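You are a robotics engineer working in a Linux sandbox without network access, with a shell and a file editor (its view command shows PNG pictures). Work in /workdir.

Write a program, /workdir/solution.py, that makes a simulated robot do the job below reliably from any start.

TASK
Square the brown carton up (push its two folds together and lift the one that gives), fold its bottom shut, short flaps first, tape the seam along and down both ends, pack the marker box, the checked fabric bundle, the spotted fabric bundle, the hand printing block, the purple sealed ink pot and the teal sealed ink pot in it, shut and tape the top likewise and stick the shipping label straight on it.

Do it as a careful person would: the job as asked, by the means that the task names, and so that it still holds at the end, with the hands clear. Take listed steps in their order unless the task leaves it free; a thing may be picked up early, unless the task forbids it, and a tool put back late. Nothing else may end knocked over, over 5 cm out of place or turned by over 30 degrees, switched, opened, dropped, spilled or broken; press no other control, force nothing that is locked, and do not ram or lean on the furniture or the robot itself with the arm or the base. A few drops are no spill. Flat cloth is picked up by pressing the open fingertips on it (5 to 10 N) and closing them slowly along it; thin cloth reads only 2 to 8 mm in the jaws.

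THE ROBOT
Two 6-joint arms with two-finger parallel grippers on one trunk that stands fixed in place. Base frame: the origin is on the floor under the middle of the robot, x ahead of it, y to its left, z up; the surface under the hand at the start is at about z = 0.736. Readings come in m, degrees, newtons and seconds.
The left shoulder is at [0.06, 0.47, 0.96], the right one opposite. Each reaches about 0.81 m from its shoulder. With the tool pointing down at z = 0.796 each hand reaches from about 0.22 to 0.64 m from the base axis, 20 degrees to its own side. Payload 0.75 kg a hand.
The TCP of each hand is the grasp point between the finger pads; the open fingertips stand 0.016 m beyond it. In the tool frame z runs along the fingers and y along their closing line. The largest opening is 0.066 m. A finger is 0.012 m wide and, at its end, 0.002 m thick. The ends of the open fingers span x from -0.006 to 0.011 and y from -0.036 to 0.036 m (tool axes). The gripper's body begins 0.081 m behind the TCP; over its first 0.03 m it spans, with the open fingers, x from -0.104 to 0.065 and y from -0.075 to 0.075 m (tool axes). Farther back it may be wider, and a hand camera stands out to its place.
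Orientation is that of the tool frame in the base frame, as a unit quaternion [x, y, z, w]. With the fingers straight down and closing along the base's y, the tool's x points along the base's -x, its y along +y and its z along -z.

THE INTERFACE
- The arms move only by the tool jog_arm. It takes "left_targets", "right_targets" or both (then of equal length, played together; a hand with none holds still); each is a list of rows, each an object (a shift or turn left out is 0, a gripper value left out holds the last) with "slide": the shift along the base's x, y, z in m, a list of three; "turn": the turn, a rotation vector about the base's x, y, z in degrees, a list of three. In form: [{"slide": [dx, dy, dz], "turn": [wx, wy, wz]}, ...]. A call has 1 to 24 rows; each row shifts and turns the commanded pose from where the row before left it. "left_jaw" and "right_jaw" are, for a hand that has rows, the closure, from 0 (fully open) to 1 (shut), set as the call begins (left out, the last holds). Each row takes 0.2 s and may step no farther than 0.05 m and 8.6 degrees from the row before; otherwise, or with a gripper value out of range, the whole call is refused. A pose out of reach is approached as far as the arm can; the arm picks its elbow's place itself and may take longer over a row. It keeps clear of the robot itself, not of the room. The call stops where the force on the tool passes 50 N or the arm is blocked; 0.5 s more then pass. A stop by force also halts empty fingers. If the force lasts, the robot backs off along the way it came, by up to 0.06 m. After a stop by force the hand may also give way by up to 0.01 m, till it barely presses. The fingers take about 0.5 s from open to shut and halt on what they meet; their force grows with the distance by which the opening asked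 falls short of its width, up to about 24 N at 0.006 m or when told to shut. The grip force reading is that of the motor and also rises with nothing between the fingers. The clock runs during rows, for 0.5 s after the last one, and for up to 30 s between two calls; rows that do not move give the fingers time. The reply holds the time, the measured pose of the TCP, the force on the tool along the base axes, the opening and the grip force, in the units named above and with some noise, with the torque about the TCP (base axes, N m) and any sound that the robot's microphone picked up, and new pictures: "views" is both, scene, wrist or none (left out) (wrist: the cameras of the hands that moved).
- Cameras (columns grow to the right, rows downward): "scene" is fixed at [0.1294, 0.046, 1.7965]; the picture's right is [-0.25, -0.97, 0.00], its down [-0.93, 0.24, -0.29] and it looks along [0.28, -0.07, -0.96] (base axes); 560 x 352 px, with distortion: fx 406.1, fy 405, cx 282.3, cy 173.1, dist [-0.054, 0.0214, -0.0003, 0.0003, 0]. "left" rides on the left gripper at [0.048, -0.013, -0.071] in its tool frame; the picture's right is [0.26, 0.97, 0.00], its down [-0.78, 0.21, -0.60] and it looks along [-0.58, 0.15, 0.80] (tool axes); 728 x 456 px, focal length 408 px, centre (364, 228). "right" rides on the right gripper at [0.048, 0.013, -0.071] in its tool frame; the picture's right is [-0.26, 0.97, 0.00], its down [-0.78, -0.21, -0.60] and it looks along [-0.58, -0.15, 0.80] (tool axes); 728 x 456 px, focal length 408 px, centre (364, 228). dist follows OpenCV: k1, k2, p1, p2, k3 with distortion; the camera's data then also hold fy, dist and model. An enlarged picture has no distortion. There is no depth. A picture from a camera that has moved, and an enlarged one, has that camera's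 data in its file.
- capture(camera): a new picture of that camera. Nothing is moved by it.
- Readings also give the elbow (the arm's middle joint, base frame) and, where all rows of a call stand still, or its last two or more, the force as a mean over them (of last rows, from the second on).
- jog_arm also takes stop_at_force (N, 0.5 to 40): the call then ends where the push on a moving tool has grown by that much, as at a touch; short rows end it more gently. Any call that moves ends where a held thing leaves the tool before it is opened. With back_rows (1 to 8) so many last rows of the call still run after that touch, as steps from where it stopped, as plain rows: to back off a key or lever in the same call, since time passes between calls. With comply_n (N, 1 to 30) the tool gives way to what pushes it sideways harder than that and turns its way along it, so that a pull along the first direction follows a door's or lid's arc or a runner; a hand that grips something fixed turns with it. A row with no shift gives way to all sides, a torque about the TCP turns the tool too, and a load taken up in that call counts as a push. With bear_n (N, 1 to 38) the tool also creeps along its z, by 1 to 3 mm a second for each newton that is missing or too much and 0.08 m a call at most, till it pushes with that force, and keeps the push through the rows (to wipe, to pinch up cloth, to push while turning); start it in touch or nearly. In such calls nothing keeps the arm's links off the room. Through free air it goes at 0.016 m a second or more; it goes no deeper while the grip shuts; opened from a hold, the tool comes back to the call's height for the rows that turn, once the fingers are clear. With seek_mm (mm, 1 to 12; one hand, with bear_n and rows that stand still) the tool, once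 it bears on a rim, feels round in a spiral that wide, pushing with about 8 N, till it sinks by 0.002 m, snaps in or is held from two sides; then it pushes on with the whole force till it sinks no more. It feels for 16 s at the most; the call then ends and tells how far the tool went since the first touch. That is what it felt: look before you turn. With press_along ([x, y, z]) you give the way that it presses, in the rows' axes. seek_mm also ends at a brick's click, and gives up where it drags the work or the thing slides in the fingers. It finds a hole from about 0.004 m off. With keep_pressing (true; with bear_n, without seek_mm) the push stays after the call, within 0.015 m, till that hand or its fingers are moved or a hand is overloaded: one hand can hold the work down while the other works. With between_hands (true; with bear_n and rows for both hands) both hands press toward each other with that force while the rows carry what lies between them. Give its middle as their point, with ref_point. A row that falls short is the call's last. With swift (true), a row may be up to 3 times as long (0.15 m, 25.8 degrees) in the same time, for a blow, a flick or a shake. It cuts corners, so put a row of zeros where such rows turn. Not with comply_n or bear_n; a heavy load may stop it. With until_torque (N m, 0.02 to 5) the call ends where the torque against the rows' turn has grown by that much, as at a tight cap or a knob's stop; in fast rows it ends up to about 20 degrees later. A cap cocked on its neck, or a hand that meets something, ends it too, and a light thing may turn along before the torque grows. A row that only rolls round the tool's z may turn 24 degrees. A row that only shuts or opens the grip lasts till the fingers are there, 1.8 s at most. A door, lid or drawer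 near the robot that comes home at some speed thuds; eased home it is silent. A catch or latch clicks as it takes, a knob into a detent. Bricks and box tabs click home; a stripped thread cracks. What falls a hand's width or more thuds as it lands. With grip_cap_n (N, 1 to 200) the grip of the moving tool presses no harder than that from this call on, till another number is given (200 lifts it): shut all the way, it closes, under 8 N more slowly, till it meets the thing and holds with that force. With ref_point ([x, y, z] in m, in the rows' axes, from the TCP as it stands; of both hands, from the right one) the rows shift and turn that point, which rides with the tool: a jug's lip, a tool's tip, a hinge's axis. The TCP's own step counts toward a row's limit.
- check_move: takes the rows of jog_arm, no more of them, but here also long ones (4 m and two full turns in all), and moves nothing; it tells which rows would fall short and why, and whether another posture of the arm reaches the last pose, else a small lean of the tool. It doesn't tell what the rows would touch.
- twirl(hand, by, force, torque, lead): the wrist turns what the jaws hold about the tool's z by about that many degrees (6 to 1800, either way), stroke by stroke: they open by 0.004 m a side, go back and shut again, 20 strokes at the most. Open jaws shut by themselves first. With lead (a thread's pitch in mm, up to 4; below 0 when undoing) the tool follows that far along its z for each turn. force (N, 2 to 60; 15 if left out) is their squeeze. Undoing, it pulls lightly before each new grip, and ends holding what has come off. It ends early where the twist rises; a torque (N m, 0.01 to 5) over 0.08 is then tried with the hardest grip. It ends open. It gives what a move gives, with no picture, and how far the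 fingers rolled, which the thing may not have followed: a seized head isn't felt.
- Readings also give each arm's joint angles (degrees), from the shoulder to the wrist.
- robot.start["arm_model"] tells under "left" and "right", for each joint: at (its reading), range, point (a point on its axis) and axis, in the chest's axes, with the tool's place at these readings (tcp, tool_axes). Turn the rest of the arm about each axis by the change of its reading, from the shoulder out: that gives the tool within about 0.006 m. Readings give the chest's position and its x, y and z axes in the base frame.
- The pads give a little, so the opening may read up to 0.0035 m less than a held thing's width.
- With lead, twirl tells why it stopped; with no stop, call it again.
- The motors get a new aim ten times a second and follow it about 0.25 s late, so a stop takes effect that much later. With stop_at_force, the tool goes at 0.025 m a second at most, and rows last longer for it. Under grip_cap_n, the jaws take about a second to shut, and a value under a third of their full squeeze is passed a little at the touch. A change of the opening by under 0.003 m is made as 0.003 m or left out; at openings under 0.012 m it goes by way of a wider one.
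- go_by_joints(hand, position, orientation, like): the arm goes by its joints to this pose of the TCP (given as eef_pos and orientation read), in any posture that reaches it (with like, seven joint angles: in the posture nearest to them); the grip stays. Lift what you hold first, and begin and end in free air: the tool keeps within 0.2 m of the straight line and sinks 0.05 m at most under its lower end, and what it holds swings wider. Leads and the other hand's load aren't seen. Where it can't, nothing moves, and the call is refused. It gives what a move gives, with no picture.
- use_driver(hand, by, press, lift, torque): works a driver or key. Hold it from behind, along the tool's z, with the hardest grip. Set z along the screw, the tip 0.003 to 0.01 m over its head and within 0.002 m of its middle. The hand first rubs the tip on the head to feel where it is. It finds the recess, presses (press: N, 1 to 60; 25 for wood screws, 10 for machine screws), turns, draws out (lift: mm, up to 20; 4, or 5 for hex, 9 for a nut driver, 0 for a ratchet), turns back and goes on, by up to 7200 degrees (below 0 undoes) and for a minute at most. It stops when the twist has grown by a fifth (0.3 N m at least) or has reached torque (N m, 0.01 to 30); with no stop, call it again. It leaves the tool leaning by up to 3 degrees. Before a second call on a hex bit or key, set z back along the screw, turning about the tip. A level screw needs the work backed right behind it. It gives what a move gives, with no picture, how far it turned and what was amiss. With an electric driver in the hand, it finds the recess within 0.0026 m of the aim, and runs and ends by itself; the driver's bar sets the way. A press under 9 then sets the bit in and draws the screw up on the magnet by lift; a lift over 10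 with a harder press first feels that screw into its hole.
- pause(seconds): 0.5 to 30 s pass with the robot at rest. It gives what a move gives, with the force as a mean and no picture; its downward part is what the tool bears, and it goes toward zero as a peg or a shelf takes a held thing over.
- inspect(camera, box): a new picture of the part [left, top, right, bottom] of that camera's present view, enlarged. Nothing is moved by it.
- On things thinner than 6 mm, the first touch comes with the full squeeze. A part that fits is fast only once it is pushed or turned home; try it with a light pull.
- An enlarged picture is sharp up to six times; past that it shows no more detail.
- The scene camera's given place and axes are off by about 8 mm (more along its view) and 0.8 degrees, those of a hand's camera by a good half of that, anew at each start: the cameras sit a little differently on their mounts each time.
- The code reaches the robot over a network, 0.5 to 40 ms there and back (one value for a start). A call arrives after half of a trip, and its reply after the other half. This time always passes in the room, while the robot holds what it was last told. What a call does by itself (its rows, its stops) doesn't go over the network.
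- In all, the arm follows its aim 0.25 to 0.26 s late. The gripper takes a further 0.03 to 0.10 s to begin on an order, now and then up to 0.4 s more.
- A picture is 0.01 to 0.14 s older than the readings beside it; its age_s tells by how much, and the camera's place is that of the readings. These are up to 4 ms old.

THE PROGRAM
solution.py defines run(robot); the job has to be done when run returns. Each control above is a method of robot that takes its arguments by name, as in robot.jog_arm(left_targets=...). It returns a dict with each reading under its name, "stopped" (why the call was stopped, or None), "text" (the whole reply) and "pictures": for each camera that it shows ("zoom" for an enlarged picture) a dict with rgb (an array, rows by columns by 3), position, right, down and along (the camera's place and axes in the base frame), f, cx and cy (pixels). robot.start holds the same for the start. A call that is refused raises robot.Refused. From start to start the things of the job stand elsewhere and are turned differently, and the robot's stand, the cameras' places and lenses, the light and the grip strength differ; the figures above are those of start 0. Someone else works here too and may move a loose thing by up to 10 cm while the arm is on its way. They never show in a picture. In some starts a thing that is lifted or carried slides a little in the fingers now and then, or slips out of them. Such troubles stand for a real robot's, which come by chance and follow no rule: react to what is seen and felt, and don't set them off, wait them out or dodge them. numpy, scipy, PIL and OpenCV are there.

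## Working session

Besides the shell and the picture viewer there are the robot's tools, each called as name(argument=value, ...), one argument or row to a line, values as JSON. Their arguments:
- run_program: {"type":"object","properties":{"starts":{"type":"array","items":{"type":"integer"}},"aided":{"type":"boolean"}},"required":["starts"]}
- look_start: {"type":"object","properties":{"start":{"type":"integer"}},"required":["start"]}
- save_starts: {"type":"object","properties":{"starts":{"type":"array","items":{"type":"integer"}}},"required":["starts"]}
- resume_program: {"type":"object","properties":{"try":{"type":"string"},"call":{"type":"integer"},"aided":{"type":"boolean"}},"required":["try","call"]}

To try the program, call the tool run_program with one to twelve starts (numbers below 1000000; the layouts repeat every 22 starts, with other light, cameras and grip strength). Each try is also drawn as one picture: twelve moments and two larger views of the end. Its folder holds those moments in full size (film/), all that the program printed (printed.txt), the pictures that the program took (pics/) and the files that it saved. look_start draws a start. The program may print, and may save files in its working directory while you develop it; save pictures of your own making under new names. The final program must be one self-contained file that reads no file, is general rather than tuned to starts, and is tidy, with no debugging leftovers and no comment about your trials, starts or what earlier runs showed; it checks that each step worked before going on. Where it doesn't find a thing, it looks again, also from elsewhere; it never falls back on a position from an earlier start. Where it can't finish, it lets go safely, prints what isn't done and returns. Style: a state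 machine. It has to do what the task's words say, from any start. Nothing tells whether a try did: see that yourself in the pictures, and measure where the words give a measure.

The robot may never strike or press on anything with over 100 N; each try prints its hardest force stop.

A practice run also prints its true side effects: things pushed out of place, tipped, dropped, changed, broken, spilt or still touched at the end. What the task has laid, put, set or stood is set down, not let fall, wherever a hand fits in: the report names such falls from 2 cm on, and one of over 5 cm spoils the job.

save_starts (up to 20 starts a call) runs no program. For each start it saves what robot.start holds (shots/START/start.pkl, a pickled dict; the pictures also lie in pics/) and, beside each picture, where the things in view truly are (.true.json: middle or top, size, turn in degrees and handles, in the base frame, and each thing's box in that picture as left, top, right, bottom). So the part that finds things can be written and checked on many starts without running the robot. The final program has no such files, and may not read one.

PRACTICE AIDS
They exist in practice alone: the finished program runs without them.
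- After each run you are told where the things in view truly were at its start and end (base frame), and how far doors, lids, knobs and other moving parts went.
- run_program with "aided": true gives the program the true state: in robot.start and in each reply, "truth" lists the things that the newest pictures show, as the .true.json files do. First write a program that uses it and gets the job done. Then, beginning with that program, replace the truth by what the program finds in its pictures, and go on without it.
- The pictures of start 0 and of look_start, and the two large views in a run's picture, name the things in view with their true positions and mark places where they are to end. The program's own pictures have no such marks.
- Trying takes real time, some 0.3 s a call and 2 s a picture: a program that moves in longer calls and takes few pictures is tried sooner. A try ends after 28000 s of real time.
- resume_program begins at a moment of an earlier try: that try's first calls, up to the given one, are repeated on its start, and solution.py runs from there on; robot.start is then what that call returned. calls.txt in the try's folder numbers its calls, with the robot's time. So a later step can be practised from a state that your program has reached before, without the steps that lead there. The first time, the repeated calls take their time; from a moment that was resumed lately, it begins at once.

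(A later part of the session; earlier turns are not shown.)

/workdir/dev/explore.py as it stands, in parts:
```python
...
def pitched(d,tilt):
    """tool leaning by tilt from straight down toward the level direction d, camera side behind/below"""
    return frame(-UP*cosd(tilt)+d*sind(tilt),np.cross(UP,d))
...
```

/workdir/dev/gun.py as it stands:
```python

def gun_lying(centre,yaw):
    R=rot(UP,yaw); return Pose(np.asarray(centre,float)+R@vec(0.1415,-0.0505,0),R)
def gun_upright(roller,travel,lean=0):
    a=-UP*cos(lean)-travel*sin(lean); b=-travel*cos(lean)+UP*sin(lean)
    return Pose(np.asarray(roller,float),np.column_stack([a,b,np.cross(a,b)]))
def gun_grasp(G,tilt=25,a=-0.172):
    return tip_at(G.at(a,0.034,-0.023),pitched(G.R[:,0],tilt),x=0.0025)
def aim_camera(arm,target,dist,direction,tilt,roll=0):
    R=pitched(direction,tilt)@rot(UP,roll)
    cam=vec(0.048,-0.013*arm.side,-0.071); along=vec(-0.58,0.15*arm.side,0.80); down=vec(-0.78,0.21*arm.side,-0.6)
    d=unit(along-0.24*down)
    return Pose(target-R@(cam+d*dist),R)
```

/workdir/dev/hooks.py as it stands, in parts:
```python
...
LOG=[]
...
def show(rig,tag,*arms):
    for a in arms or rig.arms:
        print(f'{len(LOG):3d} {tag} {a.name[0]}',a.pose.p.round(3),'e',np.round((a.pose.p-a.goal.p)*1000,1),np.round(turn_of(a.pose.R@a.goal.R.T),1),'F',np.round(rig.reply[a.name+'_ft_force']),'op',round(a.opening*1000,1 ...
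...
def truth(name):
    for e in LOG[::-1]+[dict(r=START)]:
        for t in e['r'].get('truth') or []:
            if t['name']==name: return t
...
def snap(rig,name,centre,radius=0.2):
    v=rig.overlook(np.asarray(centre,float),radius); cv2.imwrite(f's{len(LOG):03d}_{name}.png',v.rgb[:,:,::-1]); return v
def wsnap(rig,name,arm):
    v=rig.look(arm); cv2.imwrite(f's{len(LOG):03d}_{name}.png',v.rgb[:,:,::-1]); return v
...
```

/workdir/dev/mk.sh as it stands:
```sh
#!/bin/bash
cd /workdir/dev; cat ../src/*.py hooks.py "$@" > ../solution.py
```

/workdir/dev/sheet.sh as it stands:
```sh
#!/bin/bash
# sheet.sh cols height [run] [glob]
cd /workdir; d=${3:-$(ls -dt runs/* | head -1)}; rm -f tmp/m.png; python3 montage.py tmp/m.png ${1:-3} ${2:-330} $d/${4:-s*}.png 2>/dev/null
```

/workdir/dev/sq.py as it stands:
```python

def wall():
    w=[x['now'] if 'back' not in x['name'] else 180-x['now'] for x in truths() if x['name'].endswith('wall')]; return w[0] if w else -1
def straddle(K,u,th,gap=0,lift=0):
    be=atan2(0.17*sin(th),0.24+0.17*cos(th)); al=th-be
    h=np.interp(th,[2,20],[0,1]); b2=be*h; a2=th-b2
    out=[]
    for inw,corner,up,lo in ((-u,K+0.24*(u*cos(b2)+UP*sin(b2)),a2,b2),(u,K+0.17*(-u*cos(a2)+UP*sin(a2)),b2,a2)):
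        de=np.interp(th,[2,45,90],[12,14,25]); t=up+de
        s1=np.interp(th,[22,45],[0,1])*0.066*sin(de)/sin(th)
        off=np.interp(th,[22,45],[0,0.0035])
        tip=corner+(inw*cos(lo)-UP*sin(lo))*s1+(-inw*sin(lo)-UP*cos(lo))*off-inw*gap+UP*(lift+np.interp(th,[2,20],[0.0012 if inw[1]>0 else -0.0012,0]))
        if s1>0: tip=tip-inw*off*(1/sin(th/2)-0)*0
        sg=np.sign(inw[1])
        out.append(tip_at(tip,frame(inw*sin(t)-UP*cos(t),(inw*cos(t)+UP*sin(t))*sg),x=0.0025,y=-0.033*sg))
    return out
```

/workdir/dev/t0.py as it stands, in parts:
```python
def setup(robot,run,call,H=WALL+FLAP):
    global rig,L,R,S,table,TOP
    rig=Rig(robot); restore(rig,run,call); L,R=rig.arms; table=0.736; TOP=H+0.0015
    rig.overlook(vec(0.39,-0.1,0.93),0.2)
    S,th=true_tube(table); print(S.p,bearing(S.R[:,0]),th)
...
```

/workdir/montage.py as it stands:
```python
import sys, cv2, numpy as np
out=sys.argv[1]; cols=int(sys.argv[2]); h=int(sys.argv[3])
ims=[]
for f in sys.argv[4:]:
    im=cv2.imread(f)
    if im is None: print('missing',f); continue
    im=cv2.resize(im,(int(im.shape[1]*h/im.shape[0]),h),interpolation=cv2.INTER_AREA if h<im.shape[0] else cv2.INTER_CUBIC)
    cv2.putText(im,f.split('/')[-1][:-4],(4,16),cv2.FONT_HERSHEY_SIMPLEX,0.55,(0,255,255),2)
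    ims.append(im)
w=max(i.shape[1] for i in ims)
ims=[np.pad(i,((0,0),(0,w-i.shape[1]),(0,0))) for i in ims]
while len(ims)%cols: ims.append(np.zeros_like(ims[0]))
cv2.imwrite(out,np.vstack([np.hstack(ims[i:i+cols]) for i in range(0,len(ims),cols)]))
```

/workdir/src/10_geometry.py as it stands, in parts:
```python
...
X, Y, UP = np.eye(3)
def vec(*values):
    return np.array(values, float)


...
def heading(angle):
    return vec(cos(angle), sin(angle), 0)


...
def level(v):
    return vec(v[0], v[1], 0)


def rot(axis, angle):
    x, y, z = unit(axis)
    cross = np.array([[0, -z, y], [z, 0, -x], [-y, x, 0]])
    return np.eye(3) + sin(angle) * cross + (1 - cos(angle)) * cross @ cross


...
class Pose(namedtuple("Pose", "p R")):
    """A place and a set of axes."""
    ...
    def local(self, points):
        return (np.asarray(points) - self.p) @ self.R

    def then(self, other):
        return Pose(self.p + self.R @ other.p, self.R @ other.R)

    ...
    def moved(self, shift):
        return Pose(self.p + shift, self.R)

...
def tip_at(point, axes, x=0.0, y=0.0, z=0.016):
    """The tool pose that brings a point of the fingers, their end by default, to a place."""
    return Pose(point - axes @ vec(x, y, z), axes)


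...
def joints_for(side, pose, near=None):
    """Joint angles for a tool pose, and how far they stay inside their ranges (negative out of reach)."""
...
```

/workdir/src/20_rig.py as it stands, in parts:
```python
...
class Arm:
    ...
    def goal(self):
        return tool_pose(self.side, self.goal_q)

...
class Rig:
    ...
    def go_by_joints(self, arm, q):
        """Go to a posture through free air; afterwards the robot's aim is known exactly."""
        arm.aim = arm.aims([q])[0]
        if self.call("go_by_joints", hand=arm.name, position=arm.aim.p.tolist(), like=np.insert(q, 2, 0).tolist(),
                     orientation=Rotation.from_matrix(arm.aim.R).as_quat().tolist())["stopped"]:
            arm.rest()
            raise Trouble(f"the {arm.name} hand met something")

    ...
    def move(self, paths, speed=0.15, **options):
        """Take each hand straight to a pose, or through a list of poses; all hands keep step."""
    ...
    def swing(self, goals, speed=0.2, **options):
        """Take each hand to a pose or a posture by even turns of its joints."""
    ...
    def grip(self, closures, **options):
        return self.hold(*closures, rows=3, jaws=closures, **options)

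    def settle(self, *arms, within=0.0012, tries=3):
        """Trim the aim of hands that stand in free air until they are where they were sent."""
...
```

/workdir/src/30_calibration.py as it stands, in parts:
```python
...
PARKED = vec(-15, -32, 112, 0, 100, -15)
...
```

View /workdir/tmp/m.png

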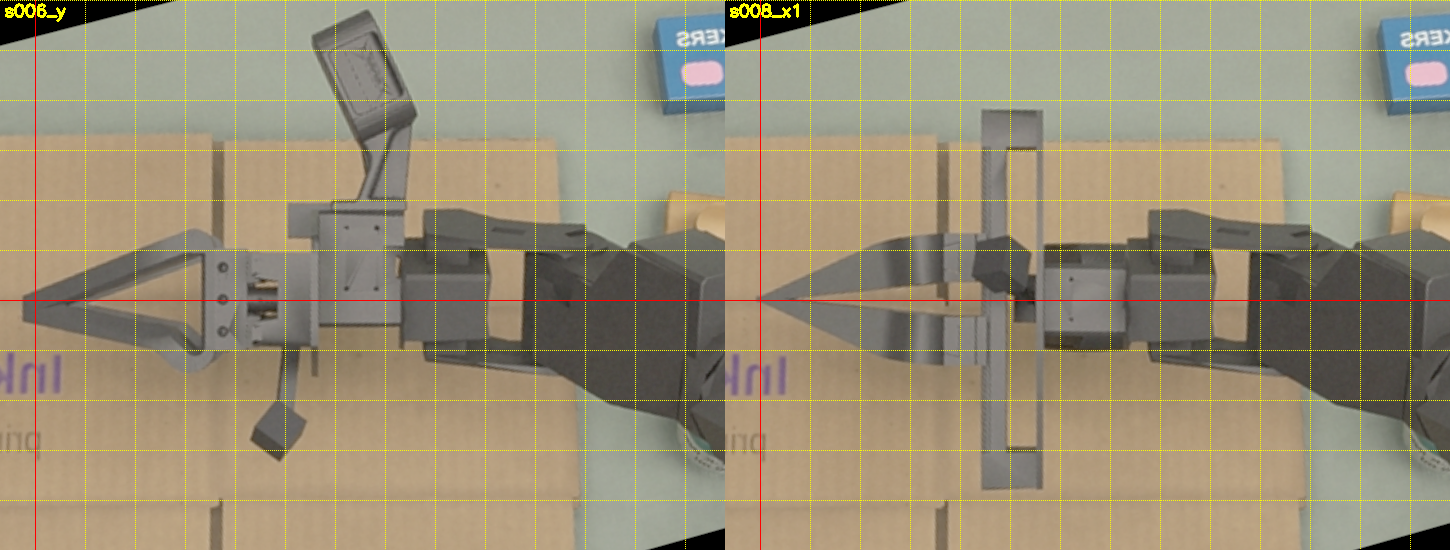

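```bash
cd /workdir
ls shots/0 shots/0/pics; python3 - <<'EOF'
import json,glob
t=json.load(open(glob.glob('/workdir/shots/0/pics/*scene.true.json')[0])); print(t if not isinstance(t,list) else t[:3])
for s in range(20):
    T={}
    for f in glob.glob(f'/workdir/shots/{s}/pics/*.true.json'):
        t=json.load(open(f)); t=t if isinstance(t,list) else t['things']
        for x in t: T[(x['name'],tuple(x.get('centre') or ()))]=x
    o=[]
    for k in ('marker','checked','spotted','printing','ink pot','label','tissue'):
        for (n,c),x in sorted(T.items()):
            if k in n and 'feeder' not in n and c: o.append('%s %.2f %.2f %d%s'%(k[:2],c[0],c[1],x['yaw'],'' if not x.get('tilt') else ' T%d'%x['tilt']))
    print(s,'|'.join(o))
EOF
cd dev; ./sheet.sh 2 480 'runs/063_start[12]' 's*_[ig]*'
```

```text
shots/0:
pics
start.pkl

shots/0/pics:
000_left.json
000_left.png
000_left.true.json
000_right.json
000_right.png
000_right.true.json
000_scene.json
000_scene.png
000_scene.true.json
{'time_s': 0.0, 'things': [{'name': 'brown carton', 'centre': [0.433, 0.046, 0.738], 'size': [0.24, 0.101, 0.004], 'yaw': -90.0, 'tilt': 0, 'foot_top_z': [0.736, 0.739]}, {'name': 'marker box', 'centre': [0.609, 0.271, 0.746], 'size': [0.11, 0.045, 0.02], 'yaw': -94.0, 'tilt': 0, 'foot_top_z': [0.736, 0.756], 'box': [140, 138, 182, 161]}, {'name': 'brown carton inside', 'top': [0.388, 0.047, 0.824], 'size': [0.228, 0.158], 'yaw': -90.0}, {'name': 'checked fabric bundle', 'centre': [0.354, 0.337, 0.752], 'size': [0.042, 0.1, 0.032], 'yaw': -85.0, 'tilt': 0, 'foot_top_z': [0.736, 0.768], 'box': [140, 223, 166, 264]}, {'name': 'spotted fabric bundle', 'centre': [0.499, 0.336, 0.752], 'size': [0.042, 0.1, 0.032], 'yaw': -85.0, 'tilt': 0, 'foot_top_z': [0.736, 0.768], 'box': [131, 172, 156, 211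]}, {'name': 'hand printing block', 'centre': [0.509, 0.236, 0.757], 'size': [0.048, 0.048, 0.043], 'yaw': -82.0, 'tilt': 0, 'foot_top_z': [0.736, 0.779], 'box': [169, 168, 191, 191]}, {'name': 'sealed ink pot', 'centre': [0.329, 0.237, 0.756], 'size': [0.044, 0.044, 0.041], 'yaw': -70.0, 'tilt': 0, 'foot_top_z': [0.736, 0.777], 'box': [182, 234, 202, 252]}, {'name': 'sealed ink pot', 'centre': [0.419, 0.237, 0.756], 'size': [0.044, 0.044, 0.041], 'yaw': -70.0, 'tilt': 0, 'foot_top_z': [0.736, 0.777], 'box': [175, 200, 195, 219]}, {'name': 'shipping label', 'centre': [0.425, -0.494, 0.811], 'size': [0.076, 0.114, 0.0], 'yaw': -90.0, 'tilt': 0, 'foot_top_z': [0.81, 0.812], 'box': [430, 109, 472, 155]}, {'name': 'brown carton back bottom flap', 'centre': [0.338, -0.123, 0.747], 'handles': [[0.303, -0.162, 0.747]], 'moves': 'turns', 'axis': [-0.01, -1.0, 0.0], 'pivot': [0.381, -0.123, 0.747], 'now': 0.0, 'shut_open': [90.0, 0.0], 'box': [282, 195, 352, 231]}, {'name': 'brown carton front bottom flap', 'centre': [0.339, 0.047, 0.738], 'handles': [[0.304, 0.086, 0.738]], 'moves': 'turns', 'axis': [0.01, 1.0, 0.0], 'pivot': [0.382, 0.047, 0.738], 'now': 0.0, 'shut_open': [90.0, 0.0], 'box': [223, 213, 309, 249]}, {'name': 'brown carton left bottom flap', 'centre': [0.343, 0.082, 0.744], 'handles': [[0.308, 0.055, 0.745]], 'moves': 'turns', 'axis': [-0.01, -1.0, 0.03], 'pivot': [0.386, 0.082, 0.744], 'now': 0.0, 'shut_open': [90.0, 0.0], 'box': [216, 200, 285, 247]}, {'name': 'brown carton back wall', 'centre': [0.432, -0.123, 0.747], 'moves': 'turns', 'axis': [-1.0, 0.01, 0.0], 'pivot': [0.431, -0.243, 0.745], 'now': 178.0, 'shut_open': [90.0, 0.0], 'box': [267, 144, 358, 196]}, {'name': 'tissue paper pack', 'centre': [0.555, 0.531, 0.751], 'size': [0.18, 0.26, 0.03], 'yaw': -88.0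, 'tilt': 0, 'foot_top_z': [0.736, 0.766], 'box': [39, 138, 113, 247]}, {'name': 'brown carton left wall', 'centre': [0.433, 0.082, 0.744], 'moves': 'turns', 'axis': [-1.0, 0.01, 0.0], 'pivot': [0.433, -0.003, 0.746], 'now': 2.0, 'shut_open': [90.0, 0.0], 'box': [207, 166, 274, 216]}, {'name': 'brown carton back top flap', 'centre': [0.526, -0.124, 0.747], 'handles': [[0.561, -0.124, 0.747]], 'moves': 'turns', 'axis': [0.01, 1.0, 0.0], 'pivot': [0.483, -0.124, 0.747], 'now': 0.0, 'shut_open': [90.0, 0.0], 'box': [261, 117, 351, 165]}]}
0 ma 0.61 0.27 -94|ch 0.35 0.34 -85|sp 0.50 0.34 -85|pr 0.51 0.24 -82|in 0.33 0.24 -70|in 0.42 0.24 -70|la 0.42 -0.49 -90|ti 0.56 0.53 -88
1 ma 0.61 0.30 -89|ch 0.35 0.35 -80|sp 0.50 0.36 -80|pr 0.51 0.26 -77|in 0.34 0.25 -65|in 0.42 0.26 -65|la 0.49 -0.47 -85|ti 0.54 0.56 -83
2 ma 0.63 0.30 -91|ch 0.37 0.35 -82|sp 0.51 0.35 -82|pr 0.53 0.26 -79|in 0.35 0.25 -67|in 0.44 0.25 -67|la 0.49 -0.48 -87|ti 0.56 0.55 -85
3 ma 0.66 0.29 -104|ch 0.33 0.41 -70|sp 0.51 0.44 -100|pr 0.50 0.31 -96|in 0.34 0.31 -51|in 0.43 0.31 -79|la 0.46 -0.48 -81
4 ma 0.57 0.28 -74|ch 0.33 0.35 -76|sp 0.50 0.40 -63|pr 0.46 0.28 -64|in 0.29 0.26 -59|in 0.38 0.29 -81|la 0.52 -0.51 -67
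5 ma 0.64 0.27 -95|ch 0.38 0.34 -86|sp 0.53 0.33 -86|pr 0.54 0.23 -83|in 0.35 0.24 -71|in 0.45 0.23 -71|la 0.44 -0.50 -91
6 ma 0.65 0.23 -99|ch 0.40 0.32 -90|sp 0.55 0.31 -90|pr 0.55 0.21 -87|in 0.37 0.23 -75|in 0.46 0.22 -75|la 0.40 -0.51 -95
7 ma 0.63 0.24 -97|ch 0.38 0.32 -88|sp 0.52 0.31 -88|pr 0.53 0.21 -85|in 0.35 0.22 -73|in 0.44 0.21 -73|la 0.41 -0.52 -93
8 ma 0.58 0.35 -88|ch 0.32 0.39 -79|sp 0.47 0.40 -79|pr 0.49 0.30 -76|in 0.31 0.28 -64|in 0.40 0.29 -64|la 0.48 -0.43 -84
9 ma 0.64 0.18 -106|ch 0.39 0.37 -77|sp 0.53 0.36 -89|pr 0.56 0.28 -92|in 0.36 0.24 -59|in 0.43 0.26 -68|la 0.43 -0.52 -76
10 ma 0.64 0.22 -102|ch 0.40 0.35 -82|sp 0.52 0.31 -118|pr 0.52 0.22 -76|in 0.35 0.24 -95|in 0.44 0.22 -79|la 0.40 -0.56 -87
11 ma 0.62 0.17 -88|ch 0.39 0.35 -107|sp 0.55 0.32 -99|pr 0.51 0.20 -91|in 0.35 0.21 -74|in 0.43 0.21 -84|la 0.34 -0.55 -104
12 ma 0.66 0.32 -117|ch 0.37 0.40 -99|sp 0.52 0.38 -104|pr 0.56 0.27 -95|in 0.33 0.28 -96|in 0.44 0.25 -49|la 0.40 -0.50 -99
13 ma 0.69 0.39 -125|ch 0.40 0.45 -44|sp 0.53 0.43 -87|pr 0.59 0.30 -86|in 0.40 0.33 -79|in 0.47 0.33 -64|la 0.62 -0.44 -111
14 ma 0.60 0.29 -90|ch 0.32 0.40 -91|sp 0.46 0.37 -105|pr 0.51 0.28 -73|in 0.31 0.26 -92|in 0.40 0.26 -65|la 0.50 -0.50 -89|ti 0.52 0.58 -83
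15 ma 0.66 0.21 -100|ch 0.42 0.30 -91|sp 0.56 0.28 -91|pr 0.56 0.18 -88|in 0.38 0.20 -76|in 0.47 0.19 -76|la 0.41 -0.53 -96
16 ma 0.63 0.26 -96|ch 0.38 0.34 -87|sp 0.53 0.33 -87|pr 0.53 0.23 -84|in 0.35 0.24 -72|in 0.44 0.23 -72|la 0.43 -0.49 -92|ti 0.59 0.53 -90
17 ma 0.67 0.23 -85|ch 0.40 0.30 -62|sp 0.55 0.28 -67|pr 0.58 0.15 -113|in 0.39 0.18 -66|in 0.47 0.20 -102|la 0.41 -0.59 -67
18 ma 0.64 0.22 -99|ch 0.39 0.30 -90|sp 0.54 0.29 -90|pr 0.54 0.19 -87|in 0.36 0.21 -75|in 0.45 0.20 -75|la 0.39 -0.53 -95
19 ma 0.62 0.30 -93|ch 0.37 0.36 -84|sp 0.51 0.36 -84|pr 0.52 0.26 -81|in 0.34 0.26 -69|in 0.43 0.26 -69|la 0.46 -0.47 -89
```

View /workdir/tmp/m.png

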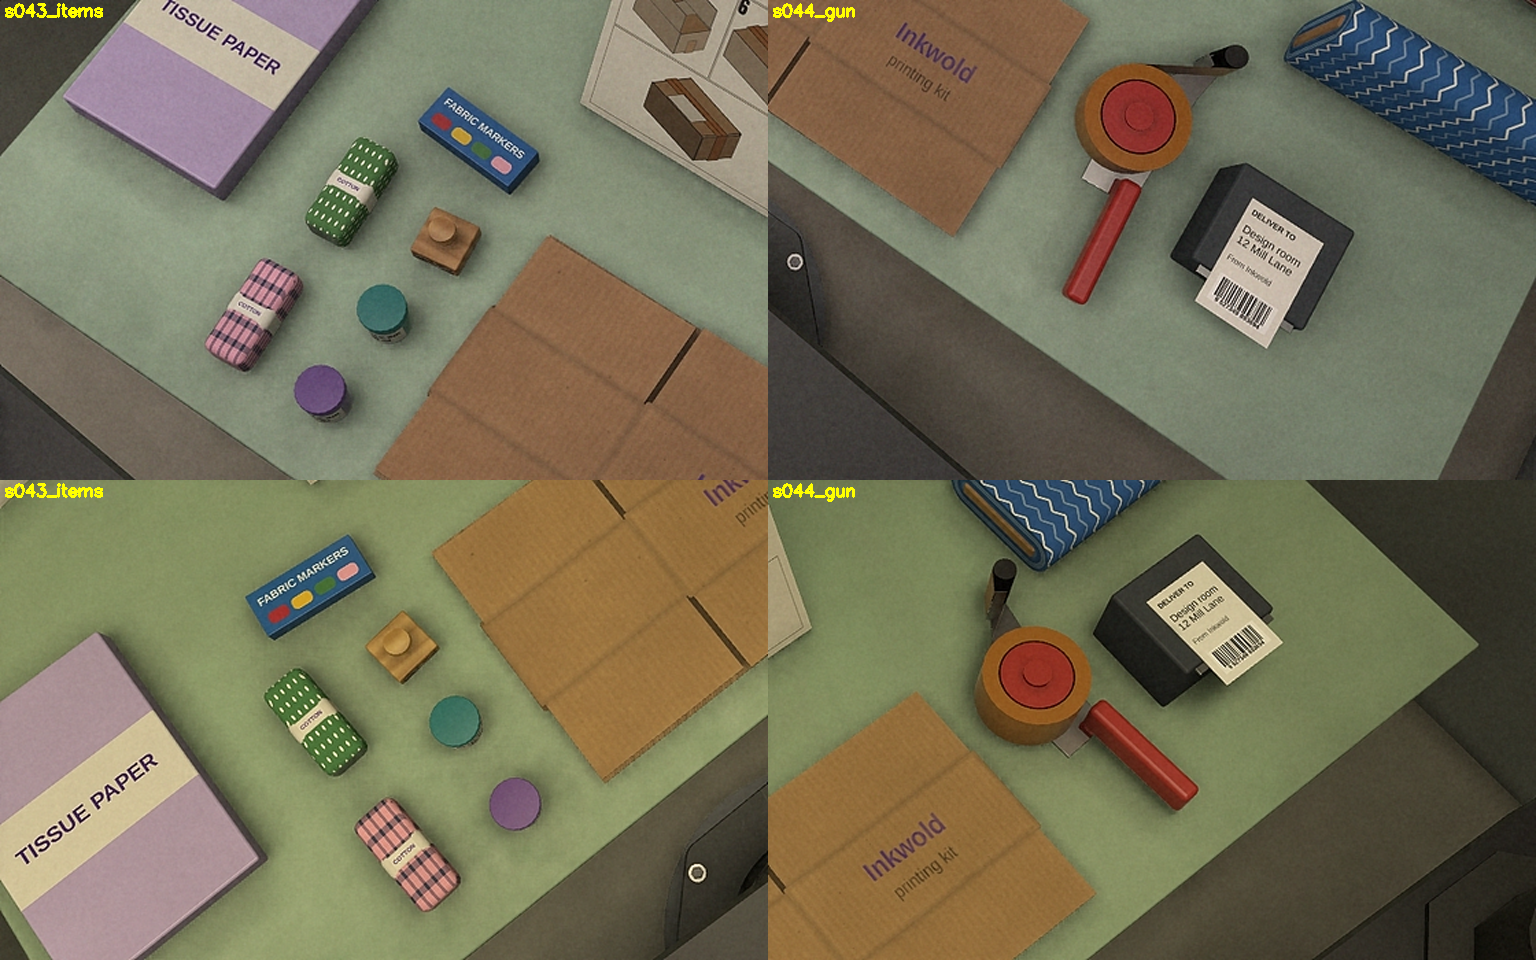

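```bash
cd /workdir/dev && cat > l1.py <<'EOF'

def main(robot):
    setup(robot,62,293)
    def lab(tag):
        t=truth('shipping label'); print(len(LOG),tag,t['centre'],t['yaw'],t['tilt'],t['foot_top_z'],'op',R.opening,rig.reply.get('heard'))
    rig.swing({L:PARKED,R:PARKED},jaws={L:1,R:0.6})
    B=Pose(vec(0.425,-0.494,0.811),np.eye(3))
    A=pitched(heading(55),78)@rot(UP,90)
    if A[0,0]<0: A=A@rot(UP,180)
    T=B.then(tip_at(vec(-0.044,-0.018,0),A)); pre=T.moved(-heading(55)*0.045)
    q,m=joints_for(-1,pre.moved(UP*0.06),vec(-40,0,140,-90,60,0)); print(q,m,joints_for(-1,T,q))
    rig.go_by_joints(R,q); rig.move({R:pre}); rig.settle(R); wsnap(rig,'pre',R); rig.move({R:T},speed=0.04); rig.settle(R); wsnap(rig,'in',R); snap(rig,'in',B.p,0.12)
    rig.grip({R:1},views='scene'); lab('grip')
    rig.move({R:T.moved(vec(-0.01,0,0.01))},speed=0.02); show(rig,'pull',R)
    rig.move({R:T.moved(vec(-0.02,0,0.05))},speed=0.04); show(rig,'pull',R); wsnap(rig,'up',R); snap(rig,'up',B.p,0.12); lab('up')
    rig.move({R:T.moved(vec(-0.0,0,0.2))},speed=0.08); wsnap(rig,'high',R); snap(rig,'high',B.p+UP*0.2,0.12); lab('high'); print(R.q)
EOF
./mk.sh sq.py b0.py f0.py gun.py t0.py l1.py
```

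```text
(no output)
```

resume_program(
  try="062_start0",
  call=293,
  aided=true,
)

```text
start 0: the program ran to its end; ended at 363 s after 20 calls; force stops 0; side effects: kit label is still touched; picture: runs/068_start0/film.png
truly, at the start (base frame, m): brown carton middle [0.433, 0.046, 0.738], turned -90.0 degrees; marker box middle [0.609, 0.271, 0.746], turned -94.0 degrees; brown carton inside top [0.388, 0.047, 0.824], turned -90.0 degrees; checked fabric bundle middle [0.354, 0.337, 0.752], turned -85.0 degrees; spotted fabric bundle middle [0.499, 0.336, 0.752], turned -85.0 degrees; hand printing block middle [0.509, 0.236, 0.757], turned -82.0 degrees; sealed ink pot middle [0.329, 0.237, 0.756], turned -70.0 degrees; sealed ink pot middle [0.419, 0.237, 0.756], turned -70.0 degrees; shipping label middle [0.425, -0.494, 0.811], turned -90.0 degrees; brown carton back bottom flap middle [0.338, -0.123, 0.747], turned to 0.0 degrees (shut 90.0, open 0.0); brown carton front bottom flap middle [0.339, 0.047, 0.738], turned to 0.0 degrees (shut 90.0, open 0.0); brown carton left bottom flap middle [0.343, 0.082, 0.744], turned to 0.0 degrees (shut 90.0, open 0.0); brown carton back wall middle [0.432, -0.123, 0.747], turned to 178.0 degrees (shut 90.0, open 0.0); tissue paper pack middle [0.555, 0.531, 0.751], turned -88.0 degrees; brown carton left wall middle [0.433, 0.082, 0.744], turned to 2.0 degrees (shut 90.0, open 0.0); brown carton back top flap middle [0.526, -0.124, 0.747], turned to 0.0 degrees (shut 90.0, open 0.0)
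truly, at the end (base frame, m): brown carton middle [0.314, -0.131, 0.872], turned -79.0 degrees; marker box middle [0.609, 0.271, 0.746], turned -94.0 degrees; brown carton inside top [0.399, -0.115, 0.917], turned -79.0 degrees; checked fabric bundle middle [0.354, 0.337, 0.752], turned -85.0 degrees; spotted fabric bundle middle [0.499, 0.336, 0.752], turned -85.0 degrees; hand printing block middle [0.509, 0.236, 0.757], turned -82.0 degrees; sealed ink pot middle [0.329, 0.237, 0.756], turned -70.0 degrees; sealed ink pot middle [0.419, 0.237, 0.756], turned -70.0 degrees; shipping label middle [0.422, -0.496, 0.989], turned -88.0 degrees; label feeder middle [0.438, -0.493, 0.773], turned -91.0 degrees; red tape gun middle [0.472, -0.386, 0.765], turned 11.0 degrees; brown carton right wall middle [0.422, -0.233, 0.872], turned to 90.7 degrees (shut 90.0, open 0.0); brown carton right bottom flap middle [0.413, -0.191, 0.919], turned to 89.9 degrees (shut 90.0, open 0.0); brown carton right top flap middle [0.422, -0.234, 0.782], turned to -1.2 degrees (shut 90.0, open 0.0); zigzag fabric bolt middle [0.67, -0.585, 0.761], turned 2.0 degrees; brown carton front bottom flap middle [0.357, -0.123, 0.923], turned to 90.2 degrees (shut 90.0, open 0.0)
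truly, parts that move: brown carton back bottom flap turns from 90 (shut) to 0 (open) degrees: 0 at the start, 0 to 90.2 on the way, 90.2 at the end; brown carton front bottom flap turns from 90 (shut) to 0 (open) degrees: 0 at the start, 0 to 90.2 on the way, 90.2 at the end; brown carton left bottom flap turns from 90 (shut) to 0 (open) degrees: 0 at the start, 0 to 90 on the way, 89.9 at the end; brown carton back wall turns from 90 (shut) to 0 (open) degrees: 178 at the start, 89.3 to 178 on the way, 89.3 at the end; brown carton left wall turns from 90 (shut) to 0 (open) degrees: 2 at the start, 2 to 90.7 on the way, 90.7 at the end; brown carton back top flap turns from 90 (shut) to 0 (open) degrees: 0 at the start, 0 to 0 on the way, 0 at the end; brown carton left top flap turns from 90 (shut) to 0 (open) degrees: -1.3 at the start, -1.3 to -1.3 on the way, -1.3 at the end; brown carton right bottom flap turns from 90 (shut) to 0 (open) degrees: 89.9 at the start, 89.9 to 89.9 on the way, 89.9 at the end
[ 0.399  -0.1134  0.736 ] 11.0 90.7
[ -55.3165   28.5285  129.9436 -113.1508  -86.0559  -69.8217] 18.944088102512183 (array([ -47.0498,   40.0897,  129.4615, -104.0008,  -80.3615,  -79.6361]), 24.638488309673335)
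306 grip [0.425, -0.494, 0.811] -90.0 0 [0.81, 0.812] op 0.0034 None
307 pull r [ 0.36  -0.524  0.819] e [-1.6  1.2 -5.7] [ 0.6  1.5 -0.4] F [  6.  -3. -25.] op 3.2
308 pull r [ 0.352 -0.524  0.864] e [-0.3  0.6 -0.2] [ 0.1 -0.3  0.1] F [ 5. -4. -9.] op 0.0
310 up [0.403, -0.498, 0.839] -88.0 29 [0.811, 0.867] op 0.0 None
313 high [0.422, -0.496, 0.989] -88.0 28 [0.962, 1.016] op 0.0 None
[ -47.1192    2.2642  130.359  -106.914   -90.864   -44.0882]
```

```bash
cd /workdir/dev && ./sheet.sh 3 330
```

```text
(no output)
```

View /workdir/tmp/m.png

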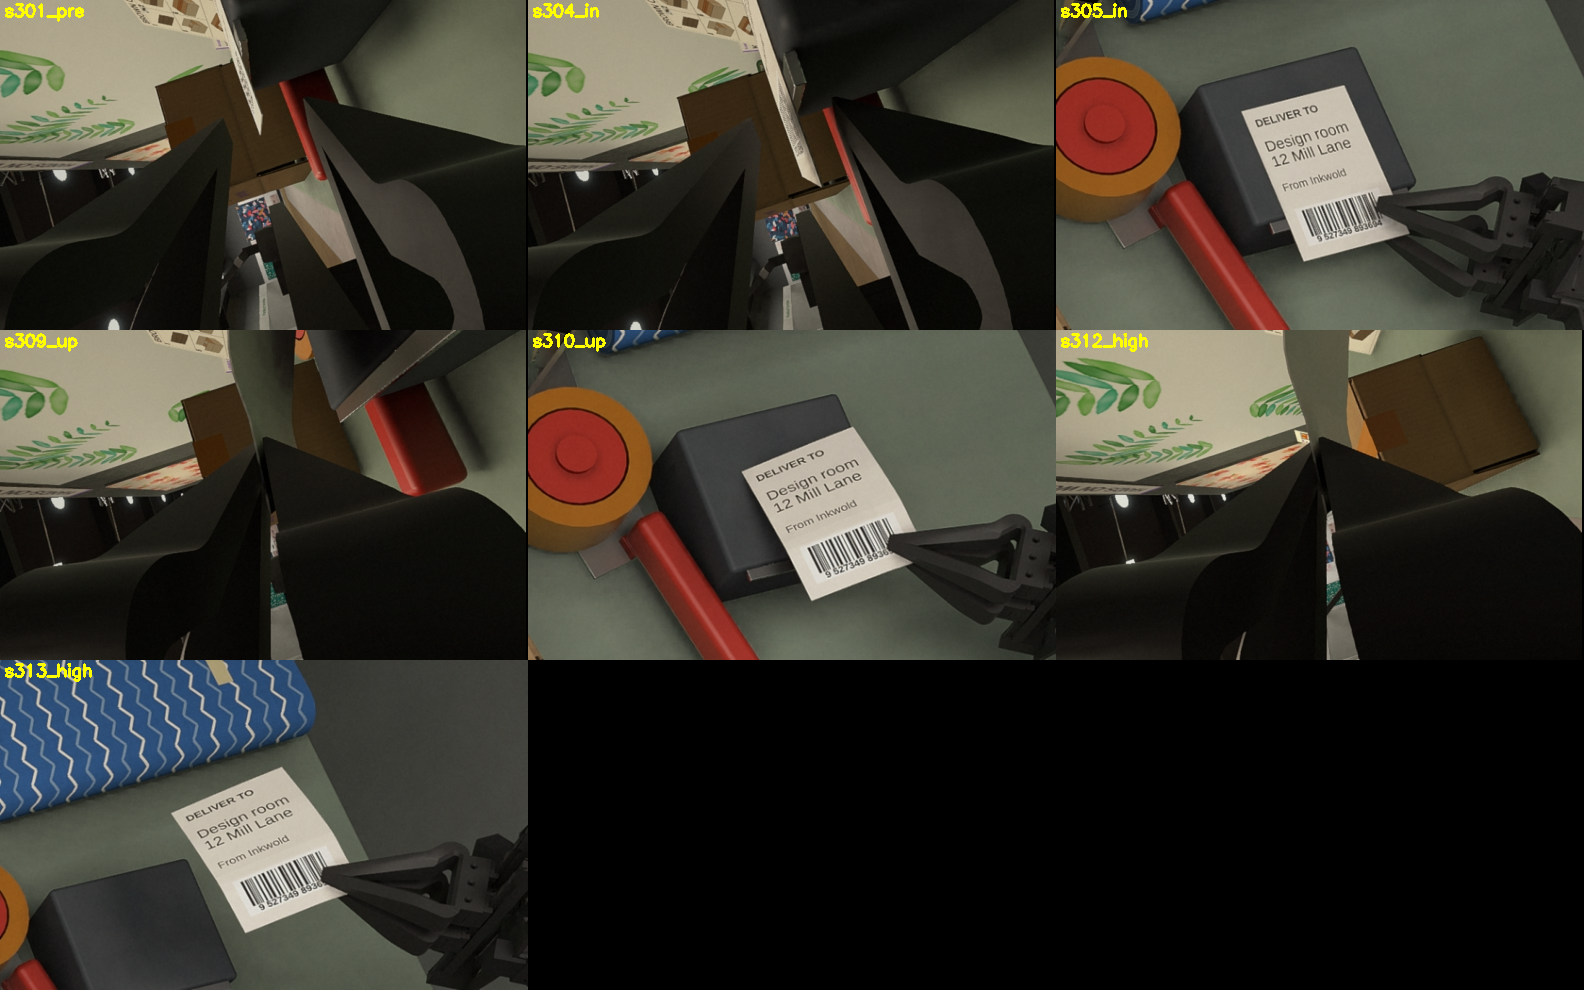

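```bash
cd /workdir/dev && cat > l2.py <<'EOF'

def main(robot):
    setup(robot,68,313)
    def lab(tag):
        snap(rig,tag,B.p,0.13); t=truth('shipping label'); print(len(LOG),tag,np.round(B.local(t['centre'])*1000),t['yaw'],t['tilt'],t['foot_top_z'],'op',R.opening,rig.reply.get('heard'))
    A=pitched(heading(55),78)@rot(UP,90)
    if A[0,0]<0: A=A@rot(UP,180)
    B=S.then(Pose(vec(-0.042,0,TOP),rot(UP,-90)))
    T=B.then(tip_at(vec(-0.044,-0.018,0),A))
    rig.move({R:R.goal.moved(UP*0.05)}); q,m=joints_for(-1,T.moved(UP*0.12),R.q); print(q,m,joints_for(-1,T,q))
    rig.swing({R:q}); rig.move({R:T.moved(UP*0.065+B.R[:,0]*0.016)}); rig.settle(R); lab('over'); wsnap(rig,'r',R)
    for h,d in ((0.045,0.013),(0.025,0.004),(0.01,0.0005)):
        rig.move({R:T.moved(UP*h+B.R[:,0]*d)},speed=0.03); lab('h%d'%(h*1000))
    wsnap(rig,'r',R)
    rig.grip({R:0.85}); lab('open'); rig.move({R:R.goal.moved(-level(T.R[:,2])*0.05)},speed=0.03); lab('out'); wsnap(rig,'r',R)
EOF
./mk.sh sq.py b0.py f0.py gun.py t0.py l2.py
```

```text
(no output)
```

resume_program(
  try="068_start0",
  call=313,
  aided=true,
)

```text
start 0: the program crashed; ended at 367 s after 6 calls; force stops 0; side effects: kit label is still touched; picture: runs/069_start0/film.png
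truly, at the start (base frame, m): brown carton middle [0.433, 0.046, 0.738], turned -90.0 degrees; marker box middle [0.609, 0.271, 0.746], turned -94.0 degrees; brown carton inside top [0.388, 0.047, 0.824], turned -90.0 degrees; checked fabric bundle middle [0.354, 0.337, 0.752], turned -85.0 degrees; spotted fabric bundle middle [0.499, 0.336, 0.752], turned -85.0 degrees; hand printing block middle [0.509, 0.236, 0.757], turned -82.0 degrees; sealed ink pot middle [0.329, 0.237, 0.756], turned -70.0 degrees; sealed ink pot middle [0.419, 0.237, 0.756], turned -70.0 degrees; shipping label middle [0.425, -0.494, 0.811], turned -90.0 degrees; brown carton back bottom flap middle [0.338, -0.123, 0.747], turned to 0.0 degrees (shut 90.0, open 0.0); brown carton front bottom flap middle [0.339, 0.047, 0.738], turned to 0.0 degrees (shut 90.0, open 0.0); brown carton left bottom flap middle [0.343, 0.082, 0.744], turned to 0.0 degrees (shut 90.0, open 0.0); brown carton back wall middle [0.432, -0.123, 0.747], turned to 178.0 degrees (shut 90.0, open 0.0); tissue paper pack middle [0.555, 0.531, 0.751], turned -88.0 degrees; brown carton left wall middle [0.433, 0.082, 0.744], turned to 2.0 degrees (shut 90.0, open 0.0); brown carton back top flap middle [0.526, -0.124, 0.747], turned to 0.0 degrees (shut 90.0, open 0.0)
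truly, at the end (base frame, m): brown carton middle [0.314, -0.131, 0.872], turned -79.0 degrees; marker box middle [0.609, 0.271, 0.746], turned -94.0 degrees; brown carton inside top [0.399, -0.115, 0.917], turned -79.0 degrees; checked fabric bundle middle [0.354, 0.337, 0.752], turned -85.0 degrees; spotted fabric bundle middle [0.499, 0.336, 0.752], turned -85.0 degrees; hand printing block middle [0.509, 0.236, 0.757], turned -82.0 degrees; sealed ink pot middle [0.329, 0.237, 0.756], turned -70.0 degrees; sealed ink pot middle [0.419, 0.237, 0.756], turned -70.0 degrees; shipping label middle [0.409, -0.44, 1.064], turned -75.0 degrees; label feeder middle [0.44, -0.493, 0.773], turned -91.0 degrees; brown carton right wall middle [0.422, -0.233, 0.872], turned to 90.7 degrees (shut 90.0, open 0.0); brown carton right bottom flap middle [0.413, -0.191, 0.919], turned to 89.9 degrees (shut 90.0, open 0.0); red tape gun middle [0.472, -0.386, 0.765], turned 12.0 degrees; brown carton front bottom flap middle [0.357, -0.123, 0.923], turned to 90.2 degrees (shut 90.0, open 0.0); brown carton back bottom flap middle [0.442, -0.104, 0.923], turned to 90.2 degrees (shut 90.0, open 0.0)
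truly, parts that move: brown carton back bottom flap turns from 90 (shut) to 0 (open) degrees: 0 at the start, 0 to 90.2 on the way, 90.2 at the end; brown carton front bottom flap turns from 90 (shut) to 0 (open) degrees: 0 at the start, 0 to 90.2 on the way, 90.2 at the end; brown carton left bottom flap turns from 90 (shut) to 0 (open) degrees: 0 at the start, 0 to 89.9 on the way, 89.9 at the end; brown carton back wall turns from 90 (shut) to 0 (open) degrees: 178 at the start, 178 to 178 on the way, 178 at the end; brown carton left wall turns from 90 (shut) to 0 (open) degrees: 2 at the start, 2 to 90.7 on the way, 90.7 at the end; brown carton back top flap turns from 90 (shut) to 0 (open) degrees: 0 at the start, 0 to 0 on the way, 0 at the end; brown carton right bottom flap turns from 90 (shut) to 0 (open) degrees: 89.9 at the start, 89.9 to 89.9 on the way, 89.9 at the end; brown carton right wall turns from 90 (shut) to 0 (open) degrees: 90.7 at the start, 90.7 to 90.7 on the way, 90.7 at the end
[ 0.399  -0.1134  0.736 ] 11.0 90.7
[  80.5505   29.2812   80.8959  -73.5297 -260.8541   23.041 ] -155.8541397447613 (array([  80.5505,   40.5658,   86.3117,  -71.6635, -265.8823,   39.0799]), -160.88231479078019)
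318 NOTE right hand out of reach, approached as far as the arm can: row 3 (row 3: joint 5 at its end (1 is at the shoulder); short by 0.013 m and 5.0 degrees)
319 NOTE right hand out of reach, approached as far as the arm can: row 1 (row 1: joint 5 at its end (1 is at the shoulder); short by 0.005 m and 7.0 degrees)
Traceback (most recent call last):
  File "solution.py", line 661, in run
    try: main(robot)
         ~~~~^^^^^^^
  File "solution.py", line 809, in main
    rig.swing({R:q}); rig.move({R:T.moved(UP*0.065+B.R[:,0]*0.016)}); rig.settle(R); lab('over'); wsnap(rig,'r',R)
                      ~~~~~~~~^^^^^^^^^^^^^^^^^^^^^^^^^^^^^^^^^^^^^^
  File "solution.py", line 402, in move
    raise Trouble(f"the {arm.name} hand cannot reach {np.round(pose.p, 2)}")
<run_path>.Trouble: the right hand cannot reach [ 0.32 -0.08  1.02]
```

```bash
cd /workdir/dev && ./sheet.sh 3 300
```

```text
missing runs/069_start0/s*.png
```

View /workdir/tmp/m.png

```text
The path /workdir/tmp/m.png does not exist. Please provide a valid path.
```

```bash
cd /workdir/dev && sed -i 's/B=S.then(Pose(vec(-0.042,0,TOP),rot(UP,-90)))/B=S.then(Pose(vec(-0.03,0,TOP),rot(UP,-52)))/' l2.py && ./mk.sh sq.py b0.py f0.py gun.py t0.py l2.py
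```

```text
(no output)
```

resume_program(
  try="068_start0",
  call=313,
  aided=true,
)

```text
start 0: the program ran to its end; ended at 380 s after 22 calls; force stops 0; side effects: kit label is still touched; picture: runs/070_start0/film.png
truly, at the start (base frame, m): brown carton middle [0.433, 0.046, 0.738], turned -90.0 degrees; marker box middle [0.609, 0.271, 0.746], turned -94.0 degrees; brown carton inside top [0.388, 0.047, 0.824], turned -90.0 degrees; checked fabric bundle middle [0.354, 0.337, 0.752], turned -85.0 degrees; spotted fabric bundle middle [0.499, 0.336, 0.752], turned -85.0 degrees; hand printing block middle [0.509, 0.236, 0.757], turned -82.0 degrees; sealed ink pot middle [0.329, 0.237, 0.756], turned -70.0 degrees; sealed ink pot middle [0.419, 0.237, 0.756], turned -70.0 degrees; shipping label middle [0.425, -0.494, 0.811], turned -90.0 degrees; brown carton back bottom flap middle [0.338, -0.123, 0.747], turned to 0.0 degrees (shut 90.0, open 0.0); brown carton front bottom flap middle [0.339, 0.047, 0.738], turned to 0.0 degrees (shut 90.0, open 0.0); brown carton left bottom flap middle [0.343, 0.082, 0.744], turned to 0.0 degrees (shut 90.0, open 0.0); brown carton back wall middle [0.432, -0.123, 0.747], turned to 178.0 degrees (shut 90.0, open 0.0); tissue paper pack middle [0.555, 0.531, 0.751], turned -88.0 degrees; brown carton left wall middle [0.433, 0.082, 0.744], turned to 2.0 degrees (shut 90.0, open 0.0); brown carton back top flap middle [0.526, -0.124, 0.747], turned to 0.0 degrees (shut 90.0, open 0.0)
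truly, at the end (base frame, m): brown carton middle [0.275, -0.142, 0.872], turned -72.0 degrees; marker box middle [0.609, 0.271, 0.746], turned -94.0 degrees; brown carton inside top [0.354, -0.117, 0.923], turned -72.0 degrees; checked fabric bundle middle [0.354, 0.337, 0.752], turned -85.0 degrees; spotted fabric bundle middle [0.499, 0.336, 0.752], turned -85.0 degrees; hand printing block middle [0.509, 0.236, 0.757], turned -82.0 degrees; sealed ink pot middle [0.329, 0.237, 0.756], turned -70.0 degrees; sealed ink pot middle [0.419, 0.237, 0.756], turned -70.0 degrees; shipping label middle [0.325, -0.123, 0.932], turned -125.0 degrees; brown carton front bottom flap middle [0.312, -0.13, 0.926], turned to 90.2 degrees (shut 90.0, open 0.0); brown carton left bottom flap middle [0.331, -0.041, 0.926], turned to 89.9 degrees (shut 90.0, open 0.0); brown carton back bottom flap middle [0.395, -0.102, 0.933], turned to 90.2 degrees (shut 90.0, open 0.0); brown carton right bottom flap middle [0.377, -0.191, 0.925], turned to 89.9 degrees (shut 90.0, open 0.0); brown carton left wall middle [0.32, 0.001, 0.879], turned to 90.7 degrees (shut 90.0, open 0.0); brown carton right wall middle [0.394, -0.231, 0.879], turned to 90.7 degrees (shut 90.0, open 0.0); brown carton back wall middle [0.439, -0.088, 0.886], turned to 89.3 degrees (shut 90.0, open 0.0)
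truly, parts that move: brown carton back bottom flap turns from 90 (shut) to 0 (open) degrees: 0 at the start, 0 to 90.2 on the way, 90.2 at the end; brown carton front bottom flap turns from 90 (shut) to 0 (open) degrees: 0 at the start, 0 to 90.2 on the way, 90.2 at the end; brown carton left bottom flap turns from 90 (shut) to 0 (open) degrees: 0 at the start, 0 to 89.9 on the way, 89.9 at the end; brown carton back wall turns from 90 (shut) to 0 (open) degrees: 178 at the start, 89.3 to 178 on the way, 89.3 at the end; brown carton left wall turns from 90 (shut) to 0 (open) degrees: 2 at the start, 2 to 90.7 on the way, 90.7 at the end; brown carton back top flap turns from 90 (shut) to 0 (open) degrees: 0 at the start, 0 to 0 on the way, 0 at the end; brown carton right wall turns from 90 (shut) to 0 (open) degrees: 90.7 at the start, 90.7 to 90.7 on the way, 90.7 at the end; brown carton right bottom flap turns from 90 (shut) to 0 (open) degrees: 89.9 at the start, 89.9 to 89.9 on the way, 89.9 at the end
[ 0.399  -0.1134  0.736 ] 11.0 90.7
[ 79.2594   2.3839 121.7638 -93.7176  62.9032  32.4027] 56.23623932298007 (array([  79.2594,   19.9753,  127.3797, -104.6689,   66.6783,   57.7572]), 50.02472746764881)
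322 over [12. -4. 41.] -129.0 31 [0.936, 0.995] op 0.0 None
325 h45 [10. -0. 26.] -129.0 27 [0.925, 0.976] op 0.0 None
327 h25 [ 3.  2. 16.] -130.0 16 [0.925, 0.955] op 0.0 None
329 h10 [-0.  3.  8.] -131.0 7 [0.924, 0.941] op 0.0 None
332 open [-0.  3.  7.] -131.0 2 [0.924, 0.937] op 0.01 None
334 out [-31. -32.   8.] -125.0 3 [0.928, 0.936] op 0.01 None
```

```bash
cd /workdir/dev && ./sheet.sh 3 280
```

```text
(no output)
```

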